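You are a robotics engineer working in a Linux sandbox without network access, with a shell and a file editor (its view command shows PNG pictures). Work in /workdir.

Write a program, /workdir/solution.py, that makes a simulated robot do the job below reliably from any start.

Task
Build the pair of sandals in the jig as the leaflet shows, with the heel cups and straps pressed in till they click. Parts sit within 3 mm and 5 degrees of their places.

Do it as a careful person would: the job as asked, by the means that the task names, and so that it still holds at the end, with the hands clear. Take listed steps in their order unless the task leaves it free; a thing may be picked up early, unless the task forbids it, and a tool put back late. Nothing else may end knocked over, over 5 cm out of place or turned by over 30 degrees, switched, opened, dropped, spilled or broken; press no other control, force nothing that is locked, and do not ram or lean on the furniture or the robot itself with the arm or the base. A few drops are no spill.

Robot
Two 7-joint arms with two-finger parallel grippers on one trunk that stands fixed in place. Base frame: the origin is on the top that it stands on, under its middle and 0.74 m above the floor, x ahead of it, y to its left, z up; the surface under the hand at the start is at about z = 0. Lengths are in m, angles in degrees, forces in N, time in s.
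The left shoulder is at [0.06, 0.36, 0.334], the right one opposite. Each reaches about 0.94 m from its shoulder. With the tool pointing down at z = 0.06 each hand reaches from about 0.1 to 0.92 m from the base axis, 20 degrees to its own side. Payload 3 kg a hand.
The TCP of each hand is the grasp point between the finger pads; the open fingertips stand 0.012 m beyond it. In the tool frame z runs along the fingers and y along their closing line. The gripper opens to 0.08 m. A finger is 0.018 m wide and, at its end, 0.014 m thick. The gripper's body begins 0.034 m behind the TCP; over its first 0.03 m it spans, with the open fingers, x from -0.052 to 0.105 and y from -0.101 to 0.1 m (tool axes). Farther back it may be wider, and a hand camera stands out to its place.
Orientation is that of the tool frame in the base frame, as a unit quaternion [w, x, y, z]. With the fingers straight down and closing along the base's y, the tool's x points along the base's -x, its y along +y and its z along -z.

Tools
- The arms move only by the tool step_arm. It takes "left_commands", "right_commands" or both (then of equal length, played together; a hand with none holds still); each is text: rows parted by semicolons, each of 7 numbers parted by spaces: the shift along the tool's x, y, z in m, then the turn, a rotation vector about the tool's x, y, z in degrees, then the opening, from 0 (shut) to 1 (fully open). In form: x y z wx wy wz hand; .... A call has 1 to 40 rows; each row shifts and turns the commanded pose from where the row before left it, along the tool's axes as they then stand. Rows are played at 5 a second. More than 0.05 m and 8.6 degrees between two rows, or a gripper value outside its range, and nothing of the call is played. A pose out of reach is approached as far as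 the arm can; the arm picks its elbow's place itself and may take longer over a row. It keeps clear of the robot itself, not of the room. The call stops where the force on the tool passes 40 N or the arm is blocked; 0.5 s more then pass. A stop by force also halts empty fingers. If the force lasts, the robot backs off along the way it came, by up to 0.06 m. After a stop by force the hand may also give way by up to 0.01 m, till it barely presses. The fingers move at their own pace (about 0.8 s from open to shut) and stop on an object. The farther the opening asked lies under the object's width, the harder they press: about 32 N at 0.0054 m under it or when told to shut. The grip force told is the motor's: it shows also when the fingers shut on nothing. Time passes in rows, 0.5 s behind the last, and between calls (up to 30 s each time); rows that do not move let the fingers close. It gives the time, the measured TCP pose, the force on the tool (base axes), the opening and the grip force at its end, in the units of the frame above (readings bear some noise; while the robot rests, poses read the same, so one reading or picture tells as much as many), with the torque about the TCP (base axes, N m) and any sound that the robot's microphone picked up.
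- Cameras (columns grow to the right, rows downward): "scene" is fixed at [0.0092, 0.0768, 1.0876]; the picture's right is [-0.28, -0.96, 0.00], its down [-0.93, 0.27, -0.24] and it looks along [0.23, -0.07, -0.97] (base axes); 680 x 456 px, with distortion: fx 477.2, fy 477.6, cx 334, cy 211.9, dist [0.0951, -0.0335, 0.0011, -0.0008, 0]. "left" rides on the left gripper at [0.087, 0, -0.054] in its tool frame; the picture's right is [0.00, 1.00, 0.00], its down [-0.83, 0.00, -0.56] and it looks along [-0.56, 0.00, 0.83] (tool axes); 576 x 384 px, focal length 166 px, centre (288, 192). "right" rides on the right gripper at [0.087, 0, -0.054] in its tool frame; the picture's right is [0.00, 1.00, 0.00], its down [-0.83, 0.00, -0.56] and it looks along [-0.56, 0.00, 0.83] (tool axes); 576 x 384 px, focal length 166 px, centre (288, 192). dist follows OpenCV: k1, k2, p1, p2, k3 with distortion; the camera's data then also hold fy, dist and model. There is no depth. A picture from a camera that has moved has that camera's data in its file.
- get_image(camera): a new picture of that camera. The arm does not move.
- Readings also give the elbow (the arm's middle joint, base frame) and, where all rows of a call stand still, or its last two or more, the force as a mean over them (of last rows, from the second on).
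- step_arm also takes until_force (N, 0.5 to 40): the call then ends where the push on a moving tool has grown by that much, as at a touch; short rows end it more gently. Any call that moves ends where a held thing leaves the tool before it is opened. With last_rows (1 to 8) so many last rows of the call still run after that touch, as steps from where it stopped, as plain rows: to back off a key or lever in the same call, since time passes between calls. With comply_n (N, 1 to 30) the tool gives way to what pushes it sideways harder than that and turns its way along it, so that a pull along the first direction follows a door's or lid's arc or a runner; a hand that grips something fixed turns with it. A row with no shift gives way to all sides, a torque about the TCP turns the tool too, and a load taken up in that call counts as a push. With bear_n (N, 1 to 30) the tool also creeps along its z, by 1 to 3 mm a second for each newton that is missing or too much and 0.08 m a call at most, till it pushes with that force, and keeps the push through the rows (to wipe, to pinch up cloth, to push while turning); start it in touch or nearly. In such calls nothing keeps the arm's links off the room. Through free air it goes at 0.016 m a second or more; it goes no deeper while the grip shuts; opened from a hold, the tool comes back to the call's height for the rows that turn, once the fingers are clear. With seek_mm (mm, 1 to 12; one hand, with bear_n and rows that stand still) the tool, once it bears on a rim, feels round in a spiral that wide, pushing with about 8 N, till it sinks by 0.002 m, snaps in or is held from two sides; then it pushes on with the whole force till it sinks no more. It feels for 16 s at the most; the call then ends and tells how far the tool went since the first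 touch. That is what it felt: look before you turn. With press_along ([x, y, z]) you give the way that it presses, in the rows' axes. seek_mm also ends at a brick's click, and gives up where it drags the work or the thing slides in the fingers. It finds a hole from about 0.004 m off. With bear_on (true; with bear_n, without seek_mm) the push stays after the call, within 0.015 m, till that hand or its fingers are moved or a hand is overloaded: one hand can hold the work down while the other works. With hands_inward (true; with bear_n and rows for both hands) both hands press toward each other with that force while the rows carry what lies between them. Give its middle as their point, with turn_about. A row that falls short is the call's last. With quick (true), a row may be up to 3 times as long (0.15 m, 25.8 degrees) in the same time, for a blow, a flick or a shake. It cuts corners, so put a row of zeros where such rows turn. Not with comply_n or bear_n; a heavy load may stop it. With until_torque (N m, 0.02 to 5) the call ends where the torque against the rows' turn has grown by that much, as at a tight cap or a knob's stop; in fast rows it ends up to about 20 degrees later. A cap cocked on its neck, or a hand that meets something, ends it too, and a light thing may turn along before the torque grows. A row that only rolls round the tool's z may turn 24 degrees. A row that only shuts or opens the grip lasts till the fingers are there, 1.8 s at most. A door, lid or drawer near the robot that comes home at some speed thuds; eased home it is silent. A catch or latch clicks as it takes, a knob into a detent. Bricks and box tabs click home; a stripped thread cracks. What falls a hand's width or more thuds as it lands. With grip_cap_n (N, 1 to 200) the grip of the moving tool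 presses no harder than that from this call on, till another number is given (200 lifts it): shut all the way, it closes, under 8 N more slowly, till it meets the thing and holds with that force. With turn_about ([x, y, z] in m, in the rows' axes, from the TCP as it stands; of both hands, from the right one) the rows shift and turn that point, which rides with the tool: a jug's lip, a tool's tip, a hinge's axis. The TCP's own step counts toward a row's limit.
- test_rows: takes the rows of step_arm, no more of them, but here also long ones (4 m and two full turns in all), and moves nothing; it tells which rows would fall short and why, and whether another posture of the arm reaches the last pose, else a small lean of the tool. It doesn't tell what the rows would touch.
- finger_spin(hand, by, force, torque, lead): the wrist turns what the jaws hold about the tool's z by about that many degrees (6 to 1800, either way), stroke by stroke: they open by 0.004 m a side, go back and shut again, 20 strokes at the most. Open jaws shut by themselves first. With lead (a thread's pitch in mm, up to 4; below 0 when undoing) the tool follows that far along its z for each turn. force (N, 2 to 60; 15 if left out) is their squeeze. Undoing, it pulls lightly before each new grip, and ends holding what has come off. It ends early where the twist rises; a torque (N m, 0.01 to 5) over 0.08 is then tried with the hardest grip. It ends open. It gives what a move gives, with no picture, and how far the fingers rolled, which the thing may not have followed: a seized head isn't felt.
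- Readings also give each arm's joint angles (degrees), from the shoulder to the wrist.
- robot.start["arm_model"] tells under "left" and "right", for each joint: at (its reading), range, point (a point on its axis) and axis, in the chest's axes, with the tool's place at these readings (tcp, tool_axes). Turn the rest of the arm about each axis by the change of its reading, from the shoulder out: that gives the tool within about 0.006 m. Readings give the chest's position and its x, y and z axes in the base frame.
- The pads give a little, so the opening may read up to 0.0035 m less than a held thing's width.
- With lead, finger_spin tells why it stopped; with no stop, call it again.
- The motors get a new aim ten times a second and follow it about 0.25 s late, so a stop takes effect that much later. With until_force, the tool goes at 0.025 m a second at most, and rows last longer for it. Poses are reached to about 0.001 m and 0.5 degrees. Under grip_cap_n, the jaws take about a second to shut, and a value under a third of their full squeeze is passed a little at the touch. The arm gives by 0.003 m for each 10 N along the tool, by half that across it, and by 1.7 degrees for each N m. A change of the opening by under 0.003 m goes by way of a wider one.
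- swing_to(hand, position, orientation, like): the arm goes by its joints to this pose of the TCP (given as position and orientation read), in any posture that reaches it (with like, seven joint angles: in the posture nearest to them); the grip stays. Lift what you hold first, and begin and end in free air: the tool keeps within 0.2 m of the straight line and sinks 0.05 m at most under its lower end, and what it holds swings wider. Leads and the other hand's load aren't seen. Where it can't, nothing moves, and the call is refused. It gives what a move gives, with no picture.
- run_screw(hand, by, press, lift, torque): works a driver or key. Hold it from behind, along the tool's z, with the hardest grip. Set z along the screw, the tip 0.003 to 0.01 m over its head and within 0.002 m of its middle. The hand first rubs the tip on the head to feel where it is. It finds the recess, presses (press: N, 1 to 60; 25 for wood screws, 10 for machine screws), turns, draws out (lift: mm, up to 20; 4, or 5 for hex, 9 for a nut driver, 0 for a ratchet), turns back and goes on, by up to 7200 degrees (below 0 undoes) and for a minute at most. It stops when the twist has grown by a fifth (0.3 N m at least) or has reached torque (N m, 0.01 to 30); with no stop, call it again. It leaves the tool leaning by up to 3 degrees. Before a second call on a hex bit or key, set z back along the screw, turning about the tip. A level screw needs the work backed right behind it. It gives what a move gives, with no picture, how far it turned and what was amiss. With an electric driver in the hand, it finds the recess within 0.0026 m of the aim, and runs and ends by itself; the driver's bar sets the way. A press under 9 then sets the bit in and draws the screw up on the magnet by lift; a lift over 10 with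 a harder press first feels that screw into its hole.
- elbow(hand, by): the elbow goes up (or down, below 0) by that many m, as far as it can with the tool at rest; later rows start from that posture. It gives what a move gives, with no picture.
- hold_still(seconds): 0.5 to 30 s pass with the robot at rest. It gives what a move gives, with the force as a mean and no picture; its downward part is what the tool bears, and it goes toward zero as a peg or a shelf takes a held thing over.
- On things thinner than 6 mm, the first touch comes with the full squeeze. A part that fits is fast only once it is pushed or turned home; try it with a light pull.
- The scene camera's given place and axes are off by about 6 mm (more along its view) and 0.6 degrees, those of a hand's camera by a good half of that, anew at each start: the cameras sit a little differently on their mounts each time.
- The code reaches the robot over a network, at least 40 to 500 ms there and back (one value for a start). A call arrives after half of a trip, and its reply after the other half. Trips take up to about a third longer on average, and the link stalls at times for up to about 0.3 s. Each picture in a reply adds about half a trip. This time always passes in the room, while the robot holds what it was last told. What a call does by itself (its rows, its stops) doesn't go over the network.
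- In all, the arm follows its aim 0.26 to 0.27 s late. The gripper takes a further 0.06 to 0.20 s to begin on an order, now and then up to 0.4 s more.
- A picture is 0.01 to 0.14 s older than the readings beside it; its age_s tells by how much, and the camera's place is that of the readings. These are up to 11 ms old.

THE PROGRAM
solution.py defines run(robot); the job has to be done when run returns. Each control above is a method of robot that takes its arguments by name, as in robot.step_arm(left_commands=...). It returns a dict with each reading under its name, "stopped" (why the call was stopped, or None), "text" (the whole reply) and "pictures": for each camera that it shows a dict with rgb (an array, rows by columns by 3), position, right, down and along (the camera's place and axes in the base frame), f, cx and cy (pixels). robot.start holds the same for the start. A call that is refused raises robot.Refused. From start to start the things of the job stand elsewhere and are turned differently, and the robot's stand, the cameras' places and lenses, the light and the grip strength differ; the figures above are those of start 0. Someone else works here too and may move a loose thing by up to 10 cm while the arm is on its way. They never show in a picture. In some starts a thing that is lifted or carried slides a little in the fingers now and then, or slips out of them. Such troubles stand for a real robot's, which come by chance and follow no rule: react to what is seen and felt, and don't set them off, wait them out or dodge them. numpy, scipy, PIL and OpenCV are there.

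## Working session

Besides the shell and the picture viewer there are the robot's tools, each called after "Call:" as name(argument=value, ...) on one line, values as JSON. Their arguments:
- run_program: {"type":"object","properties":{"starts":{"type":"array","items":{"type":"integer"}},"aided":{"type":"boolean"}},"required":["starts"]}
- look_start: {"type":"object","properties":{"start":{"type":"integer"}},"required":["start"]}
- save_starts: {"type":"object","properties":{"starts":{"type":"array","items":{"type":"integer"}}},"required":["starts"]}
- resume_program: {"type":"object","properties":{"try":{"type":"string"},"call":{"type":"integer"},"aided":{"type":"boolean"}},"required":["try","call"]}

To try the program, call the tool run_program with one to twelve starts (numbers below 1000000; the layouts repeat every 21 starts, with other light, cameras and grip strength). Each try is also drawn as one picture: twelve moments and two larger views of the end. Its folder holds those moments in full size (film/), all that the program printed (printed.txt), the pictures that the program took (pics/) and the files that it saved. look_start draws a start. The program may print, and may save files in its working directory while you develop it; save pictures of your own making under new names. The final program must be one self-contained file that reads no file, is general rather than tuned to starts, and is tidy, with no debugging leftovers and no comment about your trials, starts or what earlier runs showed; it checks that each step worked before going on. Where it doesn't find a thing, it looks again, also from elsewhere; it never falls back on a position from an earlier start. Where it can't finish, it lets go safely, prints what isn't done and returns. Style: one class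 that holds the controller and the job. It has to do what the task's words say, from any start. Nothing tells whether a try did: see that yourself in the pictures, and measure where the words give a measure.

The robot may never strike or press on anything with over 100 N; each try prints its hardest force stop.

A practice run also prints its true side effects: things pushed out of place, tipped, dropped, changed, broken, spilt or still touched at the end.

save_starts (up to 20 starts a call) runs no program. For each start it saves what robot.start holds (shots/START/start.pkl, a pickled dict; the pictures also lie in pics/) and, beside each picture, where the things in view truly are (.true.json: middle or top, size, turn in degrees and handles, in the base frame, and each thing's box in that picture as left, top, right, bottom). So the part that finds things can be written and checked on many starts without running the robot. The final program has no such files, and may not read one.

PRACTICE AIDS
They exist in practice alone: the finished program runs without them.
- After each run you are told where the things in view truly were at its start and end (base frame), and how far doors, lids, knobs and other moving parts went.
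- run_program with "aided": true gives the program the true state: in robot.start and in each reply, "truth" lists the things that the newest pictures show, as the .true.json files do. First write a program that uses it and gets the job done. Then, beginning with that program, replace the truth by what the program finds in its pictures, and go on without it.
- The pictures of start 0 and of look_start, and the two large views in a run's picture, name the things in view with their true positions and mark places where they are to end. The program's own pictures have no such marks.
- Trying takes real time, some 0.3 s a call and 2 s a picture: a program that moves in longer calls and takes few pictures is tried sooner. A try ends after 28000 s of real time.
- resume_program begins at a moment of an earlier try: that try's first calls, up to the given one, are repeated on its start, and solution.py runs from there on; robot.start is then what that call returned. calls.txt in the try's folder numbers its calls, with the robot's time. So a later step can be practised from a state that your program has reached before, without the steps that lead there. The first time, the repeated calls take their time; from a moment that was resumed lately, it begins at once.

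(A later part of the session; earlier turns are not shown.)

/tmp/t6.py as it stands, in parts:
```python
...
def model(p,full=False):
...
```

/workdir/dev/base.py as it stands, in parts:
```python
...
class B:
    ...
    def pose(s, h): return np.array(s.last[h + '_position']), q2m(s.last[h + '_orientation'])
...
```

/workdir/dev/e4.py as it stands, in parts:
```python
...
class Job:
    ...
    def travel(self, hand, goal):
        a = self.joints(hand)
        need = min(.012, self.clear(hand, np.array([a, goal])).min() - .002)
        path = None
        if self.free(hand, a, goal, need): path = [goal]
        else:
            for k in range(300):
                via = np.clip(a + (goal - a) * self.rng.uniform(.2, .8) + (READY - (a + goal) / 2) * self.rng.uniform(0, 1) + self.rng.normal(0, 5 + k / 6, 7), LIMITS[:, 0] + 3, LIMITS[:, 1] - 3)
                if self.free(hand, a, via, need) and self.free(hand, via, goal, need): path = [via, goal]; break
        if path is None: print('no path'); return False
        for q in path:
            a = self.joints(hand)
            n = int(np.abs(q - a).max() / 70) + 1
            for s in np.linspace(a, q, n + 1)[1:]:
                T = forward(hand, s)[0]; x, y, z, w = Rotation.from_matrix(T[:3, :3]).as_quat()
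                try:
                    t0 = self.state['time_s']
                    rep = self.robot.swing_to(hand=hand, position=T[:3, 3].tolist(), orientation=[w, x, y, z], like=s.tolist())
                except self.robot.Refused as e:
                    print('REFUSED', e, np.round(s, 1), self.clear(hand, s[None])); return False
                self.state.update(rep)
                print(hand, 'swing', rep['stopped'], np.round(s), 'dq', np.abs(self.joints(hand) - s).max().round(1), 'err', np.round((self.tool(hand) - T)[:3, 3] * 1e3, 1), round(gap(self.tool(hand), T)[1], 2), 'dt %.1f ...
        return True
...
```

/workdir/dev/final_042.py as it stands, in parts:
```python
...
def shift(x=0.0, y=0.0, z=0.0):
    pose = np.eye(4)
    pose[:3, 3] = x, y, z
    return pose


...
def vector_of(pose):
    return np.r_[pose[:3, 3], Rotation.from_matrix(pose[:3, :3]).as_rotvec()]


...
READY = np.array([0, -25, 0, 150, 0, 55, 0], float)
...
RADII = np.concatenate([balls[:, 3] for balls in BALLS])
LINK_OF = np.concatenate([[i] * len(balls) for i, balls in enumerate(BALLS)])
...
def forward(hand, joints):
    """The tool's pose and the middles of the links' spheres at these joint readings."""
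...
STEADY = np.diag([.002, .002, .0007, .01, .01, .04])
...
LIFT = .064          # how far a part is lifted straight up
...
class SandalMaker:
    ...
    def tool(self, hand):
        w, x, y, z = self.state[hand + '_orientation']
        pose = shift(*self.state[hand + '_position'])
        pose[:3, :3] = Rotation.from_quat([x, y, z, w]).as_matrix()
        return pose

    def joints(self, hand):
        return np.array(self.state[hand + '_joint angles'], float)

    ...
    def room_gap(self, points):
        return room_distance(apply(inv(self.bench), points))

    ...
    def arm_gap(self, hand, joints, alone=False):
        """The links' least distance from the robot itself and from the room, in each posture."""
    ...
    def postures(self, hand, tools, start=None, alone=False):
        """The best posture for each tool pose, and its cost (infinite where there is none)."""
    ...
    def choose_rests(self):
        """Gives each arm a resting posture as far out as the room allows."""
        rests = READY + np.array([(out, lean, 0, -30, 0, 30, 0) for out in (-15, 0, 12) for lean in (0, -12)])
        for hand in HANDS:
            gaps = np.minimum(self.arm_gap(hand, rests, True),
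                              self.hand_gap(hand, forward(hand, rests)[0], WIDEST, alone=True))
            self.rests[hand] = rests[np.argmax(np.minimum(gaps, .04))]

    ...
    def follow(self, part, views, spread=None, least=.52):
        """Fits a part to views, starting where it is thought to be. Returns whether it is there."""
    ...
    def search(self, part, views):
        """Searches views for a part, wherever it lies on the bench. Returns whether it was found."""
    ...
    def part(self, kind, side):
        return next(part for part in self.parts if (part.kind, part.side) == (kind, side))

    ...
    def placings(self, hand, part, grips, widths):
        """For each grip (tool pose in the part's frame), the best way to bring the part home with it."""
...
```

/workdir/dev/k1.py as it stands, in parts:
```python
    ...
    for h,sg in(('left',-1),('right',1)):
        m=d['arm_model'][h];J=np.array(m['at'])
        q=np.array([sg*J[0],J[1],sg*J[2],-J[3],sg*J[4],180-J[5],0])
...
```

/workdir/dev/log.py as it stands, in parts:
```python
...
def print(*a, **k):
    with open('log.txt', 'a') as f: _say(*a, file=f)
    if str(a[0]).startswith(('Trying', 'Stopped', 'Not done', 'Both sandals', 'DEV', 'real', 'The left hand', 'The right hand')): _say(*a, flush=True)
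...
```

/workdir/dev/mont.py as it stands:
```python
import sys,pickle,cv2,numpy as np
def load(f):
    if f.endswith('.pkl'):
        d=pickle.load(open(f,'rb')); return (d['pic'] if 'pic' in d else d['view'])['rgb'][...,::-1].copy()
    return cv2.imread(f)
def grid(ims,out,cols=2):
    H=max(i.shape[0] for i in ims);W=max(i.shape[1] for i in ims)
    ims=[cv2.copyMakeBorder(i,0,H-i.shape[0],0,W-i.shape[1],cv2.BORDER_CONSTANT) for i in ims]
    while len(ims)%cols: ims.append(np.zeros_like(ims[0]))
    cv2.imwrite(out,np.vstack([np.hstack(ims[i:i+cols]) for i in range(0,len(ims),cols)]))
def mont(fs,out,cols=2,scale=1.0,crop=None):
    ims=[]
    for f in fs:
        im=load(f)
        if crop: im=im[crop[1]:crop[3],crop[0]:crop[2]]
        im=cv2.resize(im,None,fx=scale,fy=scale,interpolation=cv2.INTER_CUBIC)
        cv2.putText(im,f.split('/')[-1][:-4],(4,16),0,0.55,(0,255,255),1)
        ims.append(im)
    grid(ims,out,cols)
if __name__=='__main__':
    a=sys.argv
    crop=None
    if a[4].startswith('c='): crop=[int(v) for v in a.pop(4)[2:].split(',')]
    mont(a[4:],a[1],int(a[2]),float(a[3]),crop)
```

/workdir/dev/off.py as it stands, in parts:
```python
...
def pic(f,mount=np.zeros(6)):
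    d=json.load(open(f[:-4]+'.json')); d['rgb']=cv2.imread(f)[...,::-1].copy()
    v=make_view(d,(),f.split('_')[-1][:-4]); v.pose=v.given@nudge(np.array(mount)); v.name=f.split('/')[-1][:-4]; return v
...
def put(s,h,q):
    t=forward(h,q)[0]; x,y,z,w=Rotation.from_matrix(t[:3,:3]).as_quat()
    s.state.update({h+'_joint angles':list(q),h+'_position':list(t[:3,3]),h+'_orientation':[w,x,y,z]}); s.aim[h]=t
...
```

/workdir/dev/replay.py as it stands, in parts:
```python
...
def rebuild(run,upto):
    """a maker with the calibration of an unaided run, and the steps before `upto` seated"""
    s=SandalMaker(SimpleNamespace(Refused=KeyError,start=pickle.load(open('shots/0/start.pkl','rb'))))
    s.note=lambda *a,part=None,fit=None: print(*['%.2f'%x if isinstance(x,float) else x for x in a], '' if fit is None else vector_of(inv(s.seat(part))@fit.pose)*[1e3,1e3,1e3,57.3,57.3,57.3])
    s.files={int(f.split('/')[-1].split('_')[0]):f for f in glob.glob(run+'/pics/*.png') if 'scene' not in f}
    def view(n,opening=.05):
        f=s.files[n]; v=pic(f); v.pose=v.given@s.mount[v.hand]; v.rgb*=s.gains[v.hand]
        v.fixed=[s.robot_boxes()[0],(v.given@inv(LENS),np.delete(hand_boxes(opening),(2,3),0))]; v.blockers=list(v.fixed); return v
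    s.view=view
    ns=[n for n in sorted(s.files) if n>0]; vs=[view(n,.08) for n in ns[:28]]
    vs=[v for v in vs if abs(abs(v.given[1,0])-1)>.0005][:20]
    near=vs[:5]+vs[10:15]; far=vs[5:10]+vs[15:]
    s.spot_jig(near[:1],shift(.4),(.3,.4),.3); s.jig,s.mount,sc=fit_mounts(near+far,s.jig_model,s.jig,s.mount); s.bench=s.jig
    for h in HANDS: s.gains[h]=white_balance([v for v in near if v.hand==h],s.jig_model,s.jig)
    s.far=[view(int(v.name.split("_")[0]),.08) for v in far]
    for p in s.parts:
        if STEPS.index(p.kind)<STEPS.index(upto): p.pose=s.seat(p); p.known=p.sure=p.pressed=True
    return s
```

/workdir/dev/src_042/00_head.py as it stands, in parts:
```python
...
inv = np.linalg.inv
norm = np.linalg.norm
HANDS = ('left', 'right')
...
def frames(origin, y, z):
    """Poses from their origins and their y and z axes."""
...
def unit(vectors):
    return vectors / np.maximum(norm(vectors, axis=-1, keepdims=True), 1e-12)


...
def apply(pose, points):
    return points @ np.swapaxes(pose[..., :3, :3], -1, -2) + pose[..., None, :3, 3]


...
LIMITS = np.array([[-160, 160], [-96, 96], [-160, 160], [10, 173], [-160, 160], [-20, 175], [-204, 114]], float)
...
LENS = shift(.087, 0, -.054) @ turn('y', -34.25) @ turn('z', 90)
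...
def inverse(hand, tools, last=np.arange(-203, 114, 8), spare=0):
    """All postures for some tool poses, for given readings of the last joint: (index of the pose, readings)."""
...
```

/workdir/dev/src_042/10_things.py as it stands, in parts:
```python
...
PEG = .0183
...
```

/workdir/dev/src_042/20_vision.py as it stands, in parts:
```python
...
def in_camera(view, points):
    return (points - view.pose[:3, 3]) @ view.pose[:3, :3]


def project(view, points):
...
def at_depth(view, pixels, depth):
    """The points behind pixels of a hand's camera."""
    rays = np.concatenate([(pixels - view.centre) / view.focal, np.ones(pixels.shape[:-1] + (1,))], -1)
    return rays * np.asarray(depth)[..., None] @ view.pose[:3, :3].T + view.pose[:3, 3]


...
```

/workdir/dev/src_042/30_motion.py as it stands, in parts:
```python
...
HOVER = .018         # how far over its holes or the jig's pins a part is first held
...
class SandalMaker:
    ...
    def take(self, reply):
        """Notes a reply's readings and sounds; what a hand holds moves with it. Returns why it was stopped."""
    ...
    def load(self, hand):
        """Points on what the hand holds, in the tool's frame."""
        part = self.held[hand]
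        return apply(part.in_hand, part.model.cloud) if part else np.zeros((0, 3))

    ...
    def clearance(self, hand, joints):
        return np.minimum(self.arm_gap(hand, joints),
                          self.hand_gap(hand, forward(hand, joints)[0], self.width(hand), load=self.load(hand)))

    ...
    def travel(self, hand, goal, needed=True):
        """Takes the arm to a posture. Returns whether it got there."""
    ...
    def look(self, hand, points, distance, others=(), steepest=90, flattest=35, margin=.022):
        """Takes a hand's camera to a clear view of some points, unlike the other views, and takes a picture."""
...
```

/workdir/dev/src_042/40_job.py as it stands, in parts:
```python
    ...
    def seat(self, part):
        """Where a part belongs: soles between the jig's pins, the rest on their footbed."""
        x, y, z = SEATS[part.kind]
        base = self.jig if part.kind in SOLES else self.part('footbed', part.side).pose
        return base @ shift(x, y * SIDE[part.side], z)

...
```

```bash
cd /workdir; export OMP_NUM_THREADS=1; cat > dev/tl.py <<'E'
import sys
exec(open('dev/off.py').read())
run,c0,c1=sys.argv[1],int(sys.argv[2]),int(sys.argv[3])
calls=[l.split() for l in open(run+'/calls.txt')]
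fs=iter(sorted(glob.glob(run+'/pics/*.json'),key=lambda f:int(f.split('/')[-1].split('_')[0]))[3:]); last=0; out=''
for c in calls:
    n,t=int(c[0]),float(c[1]); o='%s%.1f'%('w' if c[3]=='swing_to' else 'r',t-last); last=t
    if c[3]=='get_image':
        f=next(fs); d=json.load(open(f)); T=frames(np.array(d['position']),np.array(d['down']),np.array(d['along']))@inv(LENS)
        o='[c%d %s %d,%d,%d]'%(n,f.split('/')[-1].split('_')[0]+f.split('_')[-1][0],*(T[:3,3]*100))
    if c0<=n<=c1: out+=o+' '
print(out)
E
python3 dev/tl.py runs/042_start29 515 590; echo; python3 dev/tl.py runs/042_start22 310 365;  echo; python3 dev/tl.py runs/042_start24 395 490
```

```text
r1.5 w1.7 w1.5 w1.7 w1.7 w1.9 w1.1 w2.8 [c523 578l 39,10,12] [c524 579l 39,10,12] [c525 580r 41,-6,8] w1.4 [c527 582l 39,10,12] [c528 583r 41,-6,6] w1.3 [c530 585l 39,10,12] [c531 586r 41,-5,6] w1.3 w0.9 w0.9 r3.0 r1.1 r2.3 [c538 593l 39,10,12] [c539 594r 41,-6,8] r2.0 w0.9 r2.2 r2.2 r1.5 r1.5 [c546 601l 39,10,12] [c547 602r 41,-6,12] w3.1 w2.1 w2.0 w1.8 [c552 608l 30,41,9] w3.4 [c554 610l 26,42,11] w8.0 w2.6 w2.4 w1.2 r1.3 [c560 616r 25,42,6] w1.2 r2.4 r1.8 r1.9 r2.3 [c566 622r 24,43,9] w1.4 w3.7 w1.2 w16.1 w13.3 w16.3 w2.7 w1.9 r4.6 r1.1 r2.1 w1.9 [c579 636r 40,-35,14] w2.4 [c581 639r 38,-34,11] w10.4 w3.1 r1.1 w3.0 w3.0 w1.9 [c588 646l 38,-36,5] w1.2 r2.3 

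r2.5 r1.3 r2.0 r2.5 [c314 359r 25,14,9] w1.7 w1.8 w2.4 w2.6 [c319 365l 30,16,13] [c320 366l 30,16,13] [c321 367r 30,4,7] w1.8 [c323 369l 30,16,13] [c324 370r 30,4,5] w1.5 [c326 372l 30,16,13] [c327 373r 30,4,5] w1.5 w1.2 r2.1 r1.2 r2.3 [c333 379l 30,16,13] [c334 380r 30,4,8] r1.8 w1.2 r2.2 r1.9 r1.6 r1.5 [c341 387l 30,16,13] [c342 388r 30,3,9] r1.8 w1.2 r2.6 r1.9 r1.7 [c348 395l 30,16,13] [c349 396r 30,4,9] w2.9 w2.7 w2.3 [c353 400r 27,-50,9] w3.1 [c355 402r 26,-45,14] r2.4 w3.2 w2.2 [c359 406r 22,-47,7] w1.6 r2.5 r1.4 r2.3 r2.6 [c365 413r 22,-47,10] 

r1.0 r1.9 r2.3 [c398 443l 13,-15,8] w2.4 w1.9 w2.0 w1.1 [c403 448l 33,6,23] w2.8 [c405 450r 37,1,22] r3.5 w3.0 w2.4 w1.6 w1.2 [c411 456r 37,3,20] [c412 457l 33,6,23] w1.1 r2.3 r1.3 r1.5 r2.3 [c418 464r 35,6,21] w2.9 w1.4 w1.9 w1.9 w1.7 w3.3 w2.6 [c426 472l 38,-2,12] [c427 473l 38,-2,12] [c428 474r 37,-16,11] w1.4 [c430 476l 38,-2,12] [c431 477r 37,-16,10] w1.2 w0.9 w0.9 [c435 481l 38,-2,12] [c436 482r 37,-16,10] w1.2 r4.9 r1.5 r2.3 [c441 487l 38,-2,12] [c442 488r 37,-16,11] w2.9 w2.7 w1.3 w2.4 [c447 494r 21,-2,9] w3.3 w1.8 w1.8 w1.6 [c452 499r 16,-5,9] r3.6 w1.2 w1.7 [c456 503r 19,-5,4] w1.1 r2.3 r1.3 r1.8 r2.3 [c462 509r 18,-5,7] w3.2 w2.8 w2.5 w2.4 [c467 515r 32,8,18] w2.8 [c469 517l 33,17,15] w2.9 w2.0 r1.0 [c473 521l 37,10,18] [c474 522r 32,8,18] w1.2 r2.3 r1.0 r1.9 r1.2 [c480 528l 34,7,17] w1.5 r1.0 r2.3 w1.3 w2.7 w1.1 w4.4 w1.2 w1.4 w2.3 
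```

```bash
cd /workdir; export OMP_NUM_THREADS=1; python3 dev/tl.py runs/042_start22 365 450;  echo; python3 dev/tl.py runs/042_start24 375 398;echo; python3 dev/tl.py runs/042_start24 490 520; cat > solution.py <<'E'
def run(robot):
    print(robot.start['stopped'])
    print({k: v for k, v in robot.start.items() if k.endswith(('joint angles', '_force', '_position', 'elbow'))})
E
```

```text
[c365 413r 22,-47,10] w2.1 r1.1 w2.1 w2.4 w2.1 w2.0 w2.0 w1.4 w3.0 w2.9 [c376 425l 37,-19,20] [c377 426l 37,-19,20] [c378 427r 29,-4,9] w2.3 [c380 429l 37,-19,20] [c381 430r 29,-4,8] [c382 431r 29,-4,8] w2.8 w1.2 [c385 435l 39,-8,21] r2.9 w1.3 w3.2 w3.3 w1.9 w1.5 w2.6 w2.6 w2.1 [c395 445l 30,11,11] [c396 446l 30,11,11] [c397 447r 29,-4,10] w2.3 [c399 449l 30,11,11] [c400 450r 29,-4,8] r6.3 r2.0 r2.2 r2.5 [c405 456l 30,11,11] [c406 457r 29,-4,9] w3.3 w2.9 w2.2 w2.1 w2.2 w1.6 [c413 464l 23,15,9] w2.1 w2.3 w1.6 [c417 468l 27,18,10] w2.5 w2.6 w2.6 w2.0 w2.0 r1.3 [c424 476r 19,23,7] w1.4 r2.5 r1.3 r2.2 r2.5 [c430 482r 18,22,10] w2.6 w1.5 w2.6 [c434 486l 38,21,12] [c435 487l 38,21,12] [c436 488r 29,5,9] w2.2 [c438 490l 38,21,12] [c439 491r 29,5,8] w2.1 [c441 493l 38,21,12] [c442 494r 29,5,8] r6.4 r1.9 r2.2 r2.5 [c447 500l 38,21,12] [c448 501r 30,6,9] w3.7 w1.7 

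r2.3 [c376 419l 37,0,14] [c377 420r 31,-16,9] w1.4 w2.5 w1.3 w1.4 [c382 426r 17,-13,9] w2.8 [c384 428r 12,-15,11] w5.1 r1.2 w1.5 w2.2 w2.0 w1.0 [c391 435l 14,-15,5] w1.1 w0.8 r2.3 r1.0 r1.9 r2.3 [c398 443l 13,-15,8] 

w2.3 w2.2 [c492 541r 32,-16,14] [c493 542l 38,-4,11] [c494 543r 32,-16,14] w2.4 [c496 545l 37,-4,10] [c497 546r 32,-16,14] w1.2 w0.9 [c500 549l 37,-4,10] [c501 550r 32,-16,14] w1.2 r5.1 r1.7 r2.4 r2.2 [c507 556l 37,-2,10] [c508 557r 32,-16,14] w2.7 w2.5 w3.3 [c512 561l 27,33,10] w3.9 [c514 564l 24,32,12] w6.7 w1.6 w2.4 w2.1 r1.5 [c520 570r 22,33,5] 
```

Call:
resume_program(try="042_start29", call=567)

```text
start 29: the program ran to its end; ended at 855 s after 0 calls; force stops 0; side effects: sd toe left is still touched; picture: runs/043_start29/film.png
truly, at the start (base frame, m): left sandal outsole middle [0.412, 0.365, 0.02], turned 0.0 degrees; left sandal midsole middle [0.412, 0.17, 0.022], turned 0.0 degrees; left sandal footbed middle [0.412, 0.268, 0.02], turned 0.0 degrees; heel cushion middle [0.252, 0.145, 0.021], turned -90.0 degrees; right sandal outsole middle [0.412, -0.385, 0.02], turned 0.0 degrees; right sandal midsole middle [0.412, -0.19, 0.022], turned 0.0 degrees; right sandal footbed middle [0.412, -0.288, 0.02], turned 0.0 degrees; heel cushion middle [0.252, -0.165, 0.021], turned -90.0 degrees; heel cup middle [0.169, -0.01, 0.025], turned -167.0 degrees; instep strap middle [0.174, 0.193, 0.01], turned -74.0 degrees; toe strap middle [0.243, 0.427, 0.023], turned 93.0 degrees; heel cup middle [0.188, -0.289, 0.025], turned 19.0 degrees; instep strap middle [0.189, -0.147, 0.03], turned -130.0 degrees; toe strap middle [0.242, -0.484, 0.023], turned 118.0 degrees; sandal leaflet middle [0.637, -0.01, 0.133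], turned -90.0 degrees; sandal jig middle [0.367, -0.01, 0.03], turned -90.0 degrees
truly, at the end (base frame, m): left sandal outsole middle [0.366, 0.043, 0.024], turned 0.0 degrees; left sandal midsole middle [0.366, 0.042, 0.032], turned 0.0 degrees; left sandal footbed middle [0.366, 0.042, 0.039], turned 0.0 degrees; heel cushion middle [0.302, 0.041, 0.04], turned -90.0 degrees; right sandal midsole middle [0.367, -0.062, 0.032], turned 0.0 degrees; right sandal footbed middle [0.367, -0.062, 0.039], turned 0.0 degrees; heel cushion middle [0.304, -0.062, 0.04], turned -109.0 degrees; heel cup middle [0.3, 0.042, 0.048], turned 0.0 degrees; toe strap middle [0.246, 0.405, 0.128], turned 97.0 degrees; heel cup middle [0.301, -0.062, 0.048], turned 0.0 degrees; white sock tub middle [0.267, 0.683, 0.023], turned -90.0 degrees; wooden linen tray middle [0.077, 0.683, 0.023], turned -90.0 degrees; sandal board middle [0.367, -0.01, 0.015], turned -90.0 degrees
None
{'left_position': [0.4648, 0.4683, 0.497], 'left_force': [0.6, -1.0, 0.0], 'left_finger_force': 0.1, 'left_joint angles': [-14.6, -25.0, -0.3, 120.0, 0.0, 85.0, 0.0], 'left_elbow': [0.0001, 0.3488, 0.6528], 'right_position': [0.2495, 0.4106, 0.1344], 'right_force': [0.8, -0.1, -0.9], 'right_finger_force': 25.8, 'right_joint angles': [43.1, 72.4, 56.8, 59.2, -38.4, 63.2, -6.7], 'right_elbow': [0.2415, -0.0941, 0.3871]}
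```

```bash
cd /workdir; export OMP_NUM_THREADS=1 OPENBLAS_NUM_THREADS=1; cp dev/final_042.py solution.py; cat > /tmp/c.py <<'E'
exec(open('dev/replay.py').read())
s=rebuild('runs/042_start29','toe strap'); p=s.part('toe strap','left')
put(s,'left',np.array([-14.6,-25,0,120,0,85,0.])); put(s,'right',np.array([43.1,72.4,56.8,59.2,-38.4,63.2,-6.7])); s.choose_rests()
s.search(p,[s.view(n) for n in (608,610)]); v=s.view(622,.02); T=v.given@inv(LENS); p.pose=shift(z=LIFT)@p.pose; s.follow(p,[v],STEADY)
p.in_hand=inv(T)@p.pose; print(vector_of(inv(p.in_hand)), inv(p.in_hand)[:3,:3]); s.held['right']=p; p.pose=s.tool('right')@p.in_hand
p.width=.02 if abs(inv(p.in_hand)[0,1])>.7 else .065; s.state['right_grip_width']=p.width
plan=s.placings('right',p,inv(p.in_hand)[None],np.array([p.width])); print(plan.joints,plan.costs)
for q in np.linspace(s.joints('right'),plan.joints[0],9):
    t,m=forward('right',q); g=s.room_gap(m)-RADII; g[LINK_OF<2]=9; print(q,t[:3,3],'room %.3f'%g.min(),LINK_OF[g.argmin()],m[g.argmin()],'arm %.3f'%s.arm_gap('right',q[None])[0])
s=rebuild('runs/042_start22','heel cup')
for n in (406,413,427):
    T=s.view(n).given@inv(LENS); print(n,T[:3]); j,c=s.postures('right',T,READY,True); t,m=forward('right',j[0]); g=s.room_gap(m)-RADII; g[LINK_OF<2]=9; print(j,c,'room %.3f'%g.min(),LINK_OF[g.argmin()],m[g.argmin()])
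E
timeout 300 python3 /tmp/c.py; python3 dev/mont.py v/a.jpg 2 1.1 runs/042_start22/pics/000_scene.png shots/117/pics/000_scene.png
```

```text
jig 0.92 [ 0.37 -0.01 -0.01 -0.   -0.    0.  ] 
fit left toe strap 0.82 moved 516.53 [-176.16  385.31  -22.5     0.02    0.52   92.85]
fit left toe strap 0.82 moved 1.54 [-176.6   386.5    41.54   -0.38   -0.21  -86.76]
[-0.01  0.    0.01  2.92 -0.12 -0.32] [[ 0.97 -0.06 -0.23]
 [-0.1  -0.98 -0.19]
 [-0.21  0.21 -0.96]]
[[  33.58   28.94   15.09  115.98   -6.22   53.25 -123.  ]] [104.24]
[ 43.1  72.4  56.8  59.2 -38.4  63.2  -6.7] [0.25 0.41 0.14] room 0.183 6 [0.35 0.39 0.23] arm 0.018
[ 41.91  66.97  51.59  66.3  -34.38  61.96 -21.24] [0.25 0.39 0.13] room 0.183 6 [0.35 0.39 0.23] arm 0.015
[ 40.72  61.54  46.37  73.39 -30.35  60.71 -35.78] [0.26 0.35 0.12] room 0.177 6 [0.35 0.38 0.23] arm 0.021
[ 39.53  56.1   41.16  80.49 -26.33  59.47 -50.31] [0.28 0.32 0.11] room 0.167 6 [0.36 0.36 0.22] arm 0.037
[ 38.34  50.67  35.95  87.59 -22.31  58.23 -64.85] [0.31 0.27 0.1 ] room 0.156 6 [0.37 0.33 0.21] arm 0.063
[ 37.15  45.24  30.73  94.69 -18.29  56.98 -79.39] [0.34 0.22 0.09] room 0.147 6 [0.39 0.3  0.2 ] arm 0.096
[ 35.96  39.81  25.52 101.78 -14.26  55.74 -93.93] [0.37 0.17 0.08] room 0.141 6 [0.41 0.25 0.19] arm 0.114
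[  34.77   34.37   20.31  108.88  -10.24   54.5  -108.46] [0.39 0.11 0.08] room 0.137 6 [0.42 0.13 0.22] arm 0.112
[  33.58   28.94   15.09  115.98   -6.22   53.25 -123.  ] [0.41 0.04 0.09] room 0.114 6 [0.44 0.07 0.22] arm 0.114
jig 0.89 [ 0.37 -0.01 -0.   -0.   -0.   -0.  ] 
406 [[ 0.13 -0.99  0.01  0.23]
 [-0.99 -0.13  0.01 -0.48]
 [-0.01 -0.01 -1.    0.07]]
[[-88.43  12.21  66.12 163.61 137.61 -15.32 101.  ]] [107.89] room 0.060 4 [ 0.32 -0.54  0.33]
413 [[ 0.12 -0.99 -0.    0.22]
 [-0.99 -0.12  0.02 -0.48]
 [-0.02 -0.   -1.    0.1 ]]
[[0. 0. 0. 0. 0. 0. 0.]] [inf] room 0.168 3 [ 0.14 -0.42  0.65]
427 [[ 0.87  0.5   0.02  0.29]
 [ 0.5  -0.87  0.   -0.05]
 [ 0.02  0.   -1.    0.1 ]]
[[  55.47    3.54   -2.26  158.14   -1.58   17.58 -155.  ]] [50.4] room 0.165 6 [ 0.29 -0.05  0.24]
```

View /workdir/v/a.jpg

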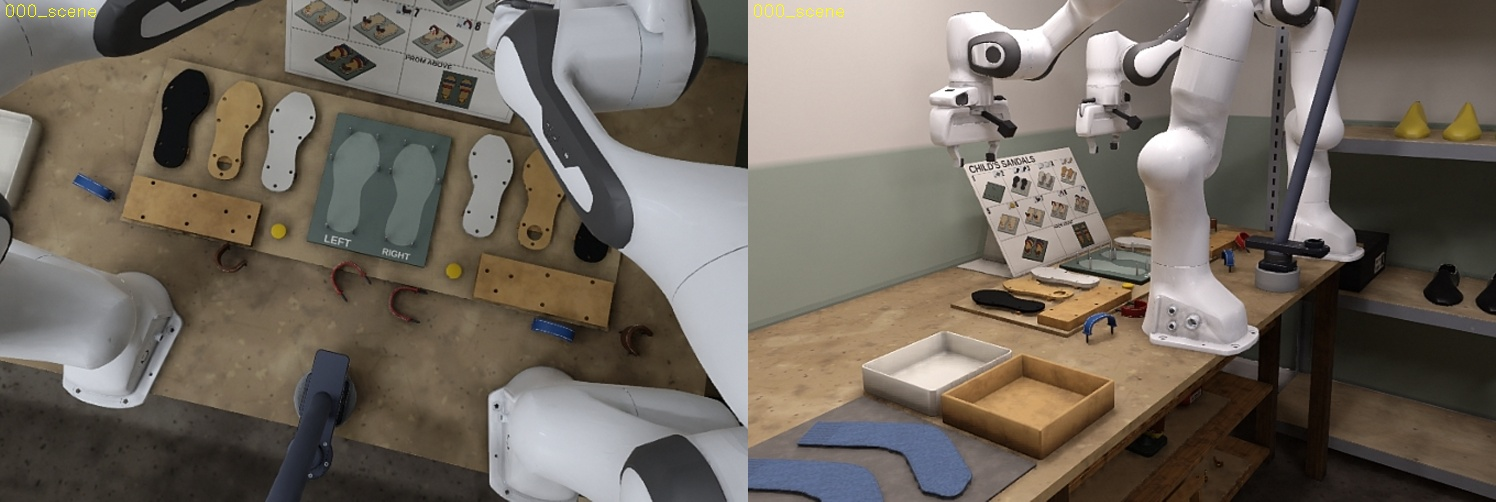

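```bash
cd /workdir; export OMP_NUM_THREADS=1 OPENBLAS_NUM_THREADS=1; cat >> dev/replay.py <<'E'
def fake(s,verbose=True):
    def swing(hand,tool,like=None):
        like=s.joints(hand) if like is None else like; way=np.linspace(s.joints(hand),like,25); t,m=forward(hand,way); g=s.room_gap(m)-RADII; g[:,LINK_OF<2]=9; k=np.unravel_index(g.argmin(),g.shape)
        if verbose: print('  swing',hand,np.round(like),'room %.3f link %d at'%(g.min(),LINK_OF[k[1]]),m[k],'clear %.3f'%s.clearance(hand,way).min())
        put(s,hand,like); s.take({'stopped':None}); return True
    s.swing=swing; s.picture=lambda c: SimpleNamespace(pose=s.tool(c)@LENS)
E
cat > /tmp/c.py <<'E'
exec(open('dev/replay.py').read())
s=rebuild('runs/042_start29','toe strap'); p=s.part('toe strap','left')
put(s,'left',np.array([-14.6,-25,0,120,0,85,0.])); put(s,'right',np.array([43.1,72.4,56.8,59.2,-38.4,63.2,-6.7])); s.choose_rests(); print(s.rests)
s.search(p,[s.view(n) for n in (608,610)]); v=s.view(622,.02); T=v.given@inv(LENS); p.pose=shift(z=LIFT)@p.pose; s.follow(p,[v],STEADY)
p.in_hand=inv(T)@p.pose; s.held['right']=p; p.pose=s.tool('right')@p.in_hand
p.width=.065; s.state['right_grip_width']=p.width
plan=s.placings('right',p,inv(p.in_hand)[None],np.array([p.width])); fake(s); s.travel('right',plan.joints[0])
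seen = [SimpleNamespace(pose=s.tool('right') @ LENS)]
watched = np.vstack([apply(s.seat(p) @ shift(z=up), p.model.cloud[::4]) for up in (.02, PEG + HOVER)])
for i in range(3):
    t=time.time(); put(s,'left',s.rests['left'])
    try: s.look('left', watched, .16, seen, 55, 20, .035)
    except RuntimeError as e: print(e, len(s.refused['left']))
    print(time.time()-t)
E
timeout 300 python3 /tmp/c.py; ls runs/042_start29/film runs/042_start22/film runs/042_start24/film| tr '\n' ' '; sed -n '566,574p' runs/042_start29/calls.txt | tr '\n' ';'; sed -n '595,604p' runs/040_start50/calls.txt | tr '\n' ';'
```

```text
jig 0.92 [ 0.37 -0.01 -0.01 -0.   -0.    0.  ] 
{'left': array([-15., -25.,   0., 120.,   0.,  85.,   0.]), 'right': array([-15., -25.,   0., 120.,   0.,  85.,   0.])}
fit left toe strap 0.82 moved 516.53 [-176.16  385.31  -22.5     0.02    0.52   92.85]
fit left toe strap 0.82 moved 1.54 [-176.6   386.5    41.54   -0.38   -0.21  -86.76]
  swing right [ 43.  68.  57.  59. -35.  67.  -7.] room 0.183 link 6 at [0.35 0.39 0.23] clear 0.018
  swing right [  35.   23.   14.  116.   -4.   59. -125.] room 0.131 link 6 at [0.44 0.07 0.27] clear 0.023
  swing right [  34.   29.   15.  116.   -6.   53. -123.] room 0.114 link 6 at [0.44 0.07 0.22] clear 0.015
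the left hand finds no place to look from 14
13.3583242893219
  swing left [ 38. -39. -39. 167.  54.  39. -56.] room 0.189 link 6 at [0.45 0.42 0.37] clear 0.062
  swing left [ 85. -42. -77. 168. 104.  21. -99.] room 0.115 link 6 at [0.34 0.31 0.16] clear 0.023
9.700411319732666
  swing left [ 36. -44. -39. 145.  48.  38. -38.] room 0.200 link 6 at [0.48 0.48 0.49] clear 0.113
  swing left [ 86. -63. -78. 170.  96.  -8. -75.] room 0.111 link 3 at [0.13 0.67 0.44] clear 0.029
8.2661612033844
runs/042_start22/film: 00_0s.png 01_34s.png 02_81s.png 03_131s.png 04_207s.png 05_289s.png 06_450s.png 07_617s.png 08_764s.png 09_892s.png 10_1098s.png 11_1234s.png  runs/042_start24/film: 00_0s.png 01_33s.png 02_71s.png 03_104s.png 04_151s.png 05_226s.png 06_318s.png 07_439s.png 08_607s.png 09_715s.png 10_836s.png 11_936s.png  runs/042_start29/film: 00_0s.png 01_38s.png 02_72s.png 03_118s.png 04_170s.png 05_236s.png 06_367s.png 07_506s.png 08_659s.png 09_776s.png 10_922s.png 11_1073s.png 566 853.0 s get_image;567 854.4 s swing_to;568 858.1 s swing_to;569 859.3 s swing_to;570 875.4 s swing_to;571 888.7 s swing_to;572 905.0 s swing_to;573 907.7 s swing_to;574 909.6 s swing_to;595 845.1 s get_image;596 846.5 s swing_to;597 848.7 s swing_to;598 851.8 s swing_to;599 867.0 s swing_to;600 879.9 s swing_to;601 893.4 s swing_to;602 896.0 s swing_to;603 897.8 s swing_to;604 902.3 s step_arm;
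```

```bash
cd /workdir; export OMP_NUM_THREADS=1 OPENBLAS_NUM_THREADS=1; python3 dev/tl.py runs/042_start29 488 516; cat > /tmp/d.py <<'E'
exec(open('dev/off.py').read())
c=[]
for st in (22,29):
  for f in glob.glob('runs/042_start%d/pics/*_right.json'%st):
    d=json.load(open(f)); P=np.array(d['position']); w=np.array([.28,-.66,.15])-P
    if P[1]<-.3: c.append((-(unit(w)@d['along']),f,P))
c.sort(key=lambda x:x[0]); sel=[]
for x in c:
    if all(norm(x[2]-y[2])>.12 for y in sel): sel.append(x)
ims=[]
for sc,f,P in sel[:4]:
    v=pic(f[:-5]+'.png'); im=(255*(v.rgb[...,::-1]/255.)**.6).astype(np.uint8).copy(); print(f,sc,P)
    for x,col in ((.1,(255,0,0)),(.2,(0,255,0)),(.3,(0,0,255)),(.4,(0,255,255))):
        pts=np.array([(x,-.64,z) for z in np.arange(0,.6,.02)]); pts=pts[in_camera(v,pts)[:,2]>.02]
        for q in project(v,pts): cv2.circle(im,(int(q[0]),int(q[1])),2,col,-1)
    ims.append(im)
grid(ims,'v/a.jpg',2)
E
python3 /tmp/d.py
```

```text
[c488 540r 39,-19,12] r5.3 r1.8 r1.5 r2.3 [c493 546l 37,-6,11] [c494 547r 39,-19,12] w1.4 w2.4 w1.6 w2.2 w2.3 [c500 553r 30,-45,10] w3.0 [c502 555r 30,-45,11] w5.2 w2.8 r1.3 [c506 559r 24,-48,5] w1.5 w0.9 r2.3 r1.6 r2.1 r2.4 [c513 566r 24,-48,8] w2.6 r1.5 w1.7 
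runs/042_start22/pics/402_right.json -0.7739382358697339 [ 0.26 -0.36  0.18]
runs/042_start22/pics/681_right.json -0.6621412367258612 [ 0.38 -0.45  0.55]
runs/042_start22/pics/060_right.json -0.6417571476876136 [ 0.25 -0.48  0.24]
runs/042_start22/pics/062_right.json -0.3112715817395169 [ 0.37 -0.44  0.24]
```

View /workdir/v/a.jpg

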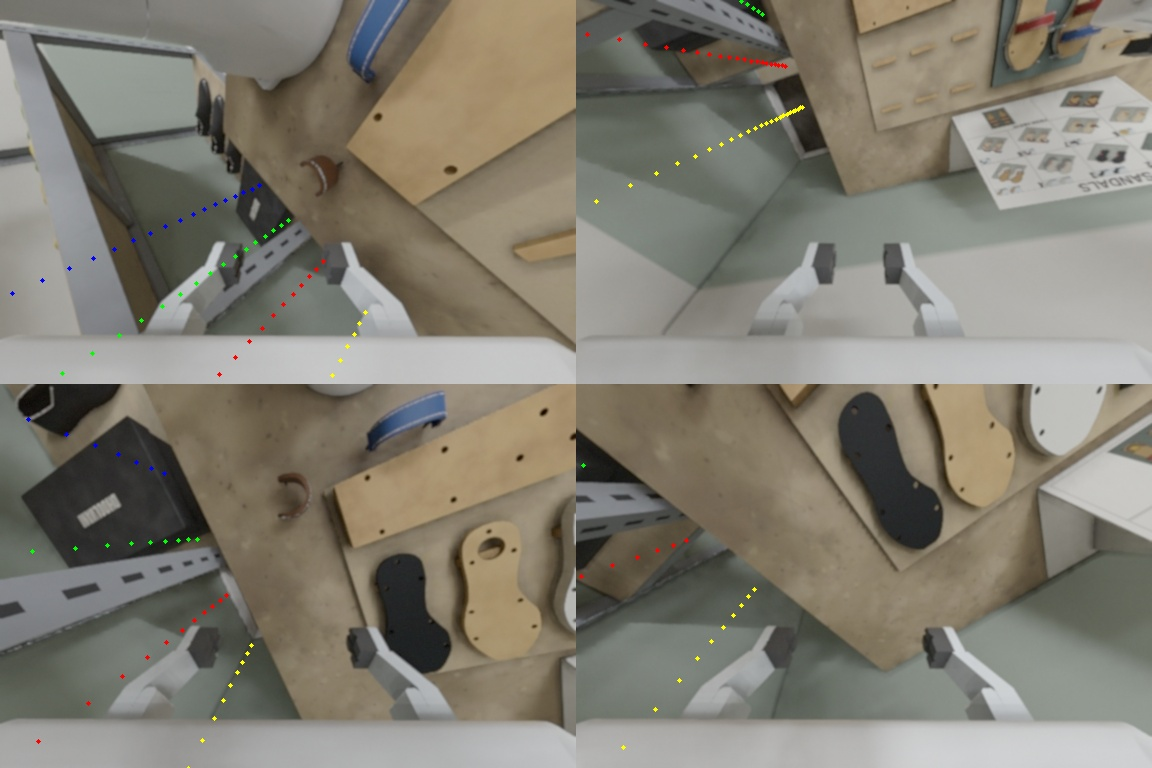

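```bash
cd /workdir; export OMP_NUM_THREADS=1 OPENBLAS_NUM_THREADS=1; cat > /tmp/d.py <<'E'
exec(open('dev/off.py').read())
def ray(n,px):
    v=pic('runs/042_start22/pics/%s_right.png'%n); o=v.pose[:3,3]; d=at_depth(v,np.array(px,float),1)-o; return o[:2],unit(d[:2])
def meet(rs):
    A=np.array([[-d[1],d[0]] for o,d in rs]); b=np.array([a@o for a,(o,d) in zip(A,rs)]); x=np.linalg.lstsq(A,b,rcond=None)[0]; return x*1e3,(A@x-b)*1e3
print(meet([ray('060',(0,196)),ray('060',(218,163)),ray('062',(0,101)),ray('681',(139,0)),ray('681',(199,32)),ray('402',(295,222))]))
print(meet([ray('060',(0,268)),ray('060',(220,180)),ray('062',(0,135)),ray('681',(80,0)),ray('402',(310,237)),ray('402',(207,315))]))
E
python3 /tmp/d.py; python3 dev/tl.py runs/042_start24 376 392; cat > /tmp/c.py <<'E'
exec(open('dev/replay.py').read())
for st,ns in ((22,(406,413)),(29,(559,566))):
  s=rebuild('runs/042_start%d'%st,'heel cup'); 
  for h in HANDS: put(s,h,READY)
  s.choose_rests()
  for n in ns:
    T=s.view(n).given@inv(LENS); _,J=inverse('right',T,np.arange(-203,114,6)); print(st,n)
    g=s.room_gap(forward('right',J)[1])-RADII; g[:,LINK_OF<2]=9; a=s.arm_gap('right',J,True)
    for i in np.argsort(-a)[:4]: print('   ',np.round(J[i]),'room %.3f arm %.3f'%(g[i].min(),a[i]),forward('right',J[i])[1][g[i].argmin()])
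E
python3 /tmp/c.py
```

```text
(array([ 210.3 , -657.54]), array([-0.23, -3.13,  1.21, -0.29, -0.52,  3.  ]))
(array([ 247.43, -653.32]), array([-3.01,  0.71,  0.43, -0.91, -3.83,  6.54]))
[c376 419l 37,0,14] [c377 420r 31,-16,9] w1.4 w2.5 w1.3 w1.4 [c382 426r 17,-13,9] w2.8 [c384 428r 12,-15,11] w5.1 r1.2 w1.5 w2.2 w2.0 w1.0 [c391 435l 14,-15,5] w1.1 
jig 0.89 [ 0.37 -0.01 -0.   -0.   -0.   -0.  ] 
22 406
    [-82.  11.  57. 162. 146. -15.  91.] room 0.044 arm 0.039 [ 0.31 -0.56  0.33]
    [  98.  -11. -123.  162.  146.  -15.   91.] room 0.044 arm 0.039 [ 0.31 -0.56  0.33]
    [-86.  12.  63. 163. 141. -15.  97.] room 0.053 arm 0.035 [ 0.32 -0.55  0.33]
    [  94.  -12. -117.  163.  141.  -15.   97.] room 0.053 arm 0.035 [ 0.32 -0.55  0.33]
22 413
    [  37.    6.  -81.  161. -159.  -20.   19.] room -0.003 arm -0.003 [ 0.19 -0.59  0.31]
    [-143.   -6.   99.  161. -159.  -20.   19.] room -0.003 arm -0.003 [ 0.19 -0.59  0.31]
jig 0.92 [ 0.37 -0.01 -0.01 -0.   -0.    0.  ] 
29 559
    [-65.  14.  46. 162. 130. -13.  91.] room 0.078 arm 0.071 [ 0.15 -0.51  0.62]
    [ 115.  -14. -134.  162.  130.  -13.   91.] room 0.078 arm 0.071 [ 0.15 -0.51  0.62]
    [-62.  13.  42. 161. 135. -12.  85.] room 0.067 arm 0.067 [ 0.35 -0.54  0.32]
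    [ 118.  -13. -138.  161.  135.  -12.   85.] room 0.067 arm 0.067 [ 0.35 -0.54  0.32]
29 566
    [  92.  -12. -115.  160.  144.  -19.   73.] room 0.046 arm 0.044 [ 0.33 -0.56  0.34]
    [-88.  12.  65. 160. 144. -19.  73.] room 0.046 arm 0.044 [ 0.33 -0.56  0.34]
    [-92.  13.  71. 161. 139. -20.  79.] room 0.055 arm 0.040 [ 0.34 -0.55  0.34]
    [  88.  -13. -109.  161.  139.  -20.   79.] room 0.055 arm 0.040 [ 0.34 -0.55  0.34]
```

```bash
cd /workdir; export OMP_NUM_THREADS=1 OPENBLAS_NUM_THREADS=1; cat > /tmp/c.py <<'E'
exec(open('dev/replay.py').read())
print([j['range'] for j in pickle.load(open('shots/0/start.pkl','rb'))['arm_model']['right']['joints']])
for st,kind,ns,n,q in ((22,'heel cup',(400,402),413,[-95,12,72,162,140,-20,92]),(29,'toe strap',(553,555),566,[-88,12,65,160,144,-19,73])):
    s=rebuild('runs/042_start%d'%st,kind); p=s.part(kind,'right')
    for h in HANDS: put(s,h,READY)
    s.choose_rests(); put(s,'left',s.rests['left'])
    s.search(p,[s.view(k) for k in ns]); v=s.view(n,.02); T=v.given@inv(LENS); p.pose=shift(z=LIFT)@p.pose; s.follow(p,[v],STEADY)
    LIMITS[5,0]=-30; _,J=inverse('right',T,np.arange(-203,114,2)); LIMITS[5,0]=-20; J=J[np.abs(J-q).max(1)<60]
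    p.in_hand=inv(T)@p.pose; s.held['right']=p; p.width=.045; s.state['right_grip_width']=p.width
    plan=s.placings('right',p,inv(p.in_hand)[None],np.array([p.width])); fake(s)
    for q in J[np.linspace(0,len(J)-1,3).astype(int)]:
        put(s,'right',q); s.take({'stopped':None}); print(np.round(q),s.clearance('right',q[None]))
        s.refused['right']=s.refused['right'][:1]; s.travel('right',plan.joints[0],False)
E
timeout 400 python3 /tmp/c.py | cut -c1-130; grep -h refused runs/03[5-9]_*/log.txt runs/040_*/log.txt | cut -c15-200 | head -12
```

```text
c495 swing_to it found no way there; nothing moved [ 29.  -9. -36. 145.  19.  68.  -9.]
c568 swing_to it found no way there; nothing moved [-17.  10.  -5. 163. -61.  -7.  37.]
c569 swing_to it found no way there; nothing moved [ -5.  -9. -23. 153. -85. -11. -11.]
c571 swing_to it found no way there; nothing moved [ -9.  -3. -17. 156. -77. -10.   5.]
c572 swing_to it found no way there; nothing moved [-43.  11.  18. 162. -65.  -5.  29.]
c317 swing_to it found no way there; nothing moved [  45.  -26.  -41.  143. -116.  -11.   34.]
c320 swing_to it found no way there; nothing moved [ 27.  -2. -23. 153. -56.  12. -71.]
c537 swing_to it found no way there; nothing moved [-98. -28.  75. 134. 160. -20. -58.]
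c554 swing_to it found no way there; nothing moved [-16.  57.  58. 117. -29. 122.  13.]
c556 swing_to it found no way there; nothing moved [-16.  57.  58. 117. -29. 122.  13.]
c557 swing_to it found no way there; nothing moved [-25.  50.  61. 111. -12. 124.  16.]
c559 swing_to it found no way there; nothing moved [-26.  -1.  19. 113.   0.  95.  12.]Traceback (most recent call last):
  File "/tmp/c.py", line 2, in <module>
    print([j['range'] for j in pickle.load(open('shots/0/start.pkl','rb'))['arm_model']['right']['joints']])
                               ~~~~~~~~~~~~~~~~~~~~~~~~~~~~~~~~~~~~~~~~~~~~~~~~~~~~~~~~~~~~~~~~~^^^^^^^^^^
KeyError: 'joints'
```

```bash
cd /workdir; export OMP_NUM_THREADS=1 OPENBLAS_NUM_THREADS=1; sed -i "2s/.*/print(re.findall(r\"range': (\\\\[.*?\\\\])\",str(pickle.load(open('shots\/0\/start.pkl','rb'))['arm_model']['right'])))/; 1s/^/import re\n/" /tmp/c.py; timeout 400 python3 /tmp/c.py | cut -c1-130
```

```text
['[[-164.0, 164.0]']
jig 0.89 [ 0.37 -0.01 -0.   -0.   -0.   -0.  ] 
fit right heel cup 0.80 moved 565.36 [ -92.16 -415.74  -23.54    0.66    0.91 -112.77]
fit right heel cup 0.69 moved 5.44 [ -95.64 -412.05   39.41    0.36    1.25 -112.43]
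[-113.    8.   85.  161.  159.  -20.   75.] [0.01]
  swing right [-93.  -3.  75. 158. 143. -20.  63.] room 0.021 link 4 at [ 0.3  -0.57  0.31] clear 0.010
  swing right [-68.   2.  69. 154. 123. -20.  13.] room 0.062 link 4 at [ 0.37 -0.53  0.35] clear 0.018
  swing right [-12.  -2.  40. 156.  63.   4. -72.] room 0.126 link 6 at [ 0.48 -0.3   0.28] clear 0.055
  swing right [  43.   -6.   10.  157.    2.   28. -158.] room 0.118 link 6 at [ 0.49 -0.23  0.29] clear 0.052
  swing right [  42.    4.   11.  157.   -2.   19. -155.] room 0.165 link 6 at [ 0.3  -0.05  0.24] clear 0.015
[-117.   13.   93.  163.  144.  -22.   93.] [0.01]
  swing right [-76. -18.  99. 142. 124.  -6.  56.] room 0.047 link 4 at [ 0.31 -0.56  0.36] clear 0.009
  swing right [-16. -12.  55. 150.  63.  11. -51.] room 0.155 link 6 at [ 0.44 -0.28  0.34] clear 0.025
  swing right [  43.   -6.   10.  157.    2.   28. -158.] room 0.152 link 6 at [ 0.48 -0.17  0.35] clear 0.080
  swing right [  42.    4.   11.  157.   -2.   19. -155.] room 0.165 link 6 at [ 0.3  -0.05  0.24] clear 0.015
[-118.   22.   98.  167.  128.  -26.  113.] [0.01]
  swing right [-104.   12.   97.  156.  120.  -21.   93.] room 0.042 link 3 at [ 0.06 -0.55  0.61] clear 0.008
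  swing right [-31.   3.  54. 157.  61.   3. -32.] room 0.096 link 3 at [ 0.12 -0.49  0.63] clear 0.049
  swing right [  43.   -6.   10.  157.    2.   28. -158.] room 0.119 link 6 at [ 0.48 -0.23  0.25] clear 0.059
  swing right [  42.    4.   11.  157.   -2.   19. -155.] room 0.165 link 6 at [ 0.3  -0.05  0.24] clear 0.015
jig 0.92 [ 0.37 -0.01 -0.01 -0.   -0.    0.  ] 
fit right toe strap 0.83 moved 574.49 [-176.91 -422.68  -22.39   -0.08    0.16  -61.55]
fit right toe strap 0.79 moved 0.76 [-176.27 -422.51   41.38    0.15    0.34  -61.74]
[-72.   9.  45. 158. 159. -18.  55.] [0.02]
  swing right [-52.  -2.  31. 161. 147.  -8.  53.] room 0.019 link 4 at [ 0.32 -0.57  0.29] clear 0.019
  swing right [-21. -13.  20. 148.  97.  40.  30.] room 0.053 link 4 at [ 0.34 -0.54  0.34] clear 0.020
  swing right [  9.  -3.  10. 144.  48.  40.  30.] room 0.106 link 6 at [ 0.5  -0.24  0.34] clear 0.021
  swing right [ 40.   6.  -1. 139.  -0.  39.  30.] room 0.106 link 6 at [ 0.5  -0.23  0.34] clear 0.036
  swing right [ 45.  15.  -4. 143.   4.  21.  37.] room 0.138 link 6 at [ 0.42 -0.06  0.22] clear 0.015
[-93.  14.  72. 161. 138. -20.  81.] [0.04]
  swing right [-67. -19.  61. 164. 122.   1.  49.] room 0.058 link 4 at [ 0.34 -0.55  0.34] clear 0.018
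  swing right [-22. -11.  32. 154.  66.  16.  30.] room 0.109 link 6 at [ 0.3  -0.48  0.29] clear 0.024
  swing right [ 23.  -2.   3. 145.   9.  30.  12.] room 0.118 link 6 at [ 0.49 -0.22  0.35] clear 0.033
  swing right [ 45.  15.  -4. 143.   4.  21.  37.] room 0.123 link 6 at [ 0.47 -0.13  0.32] clear 0.015
[-105.   26.   86.  166.  113.  -29.  107.] [0.02]
  swing right [-118.   16.  106.  164.  129.  -24.  102.] room 0.017 link 3 at [ 0.09 -0.57  0.59] clear 0.017
  swing right [-72.  -2.  73. 165.  86.  -0.  72.] room 0.074 link 3 at [ 0.09 -0.51  0.63] clear 0.018
  swing right [-26. -20.  39. 165.  42.  24.  42.] room 0.147 link 6 at [ 0.35 -0.45  0.24] clear 0.055
  swing right [ 45.  15.  -4. 143.   4.  21.  37.] room 0.135 link 6 at [ 0.43 -0.1   0.25] clear 0.015
```

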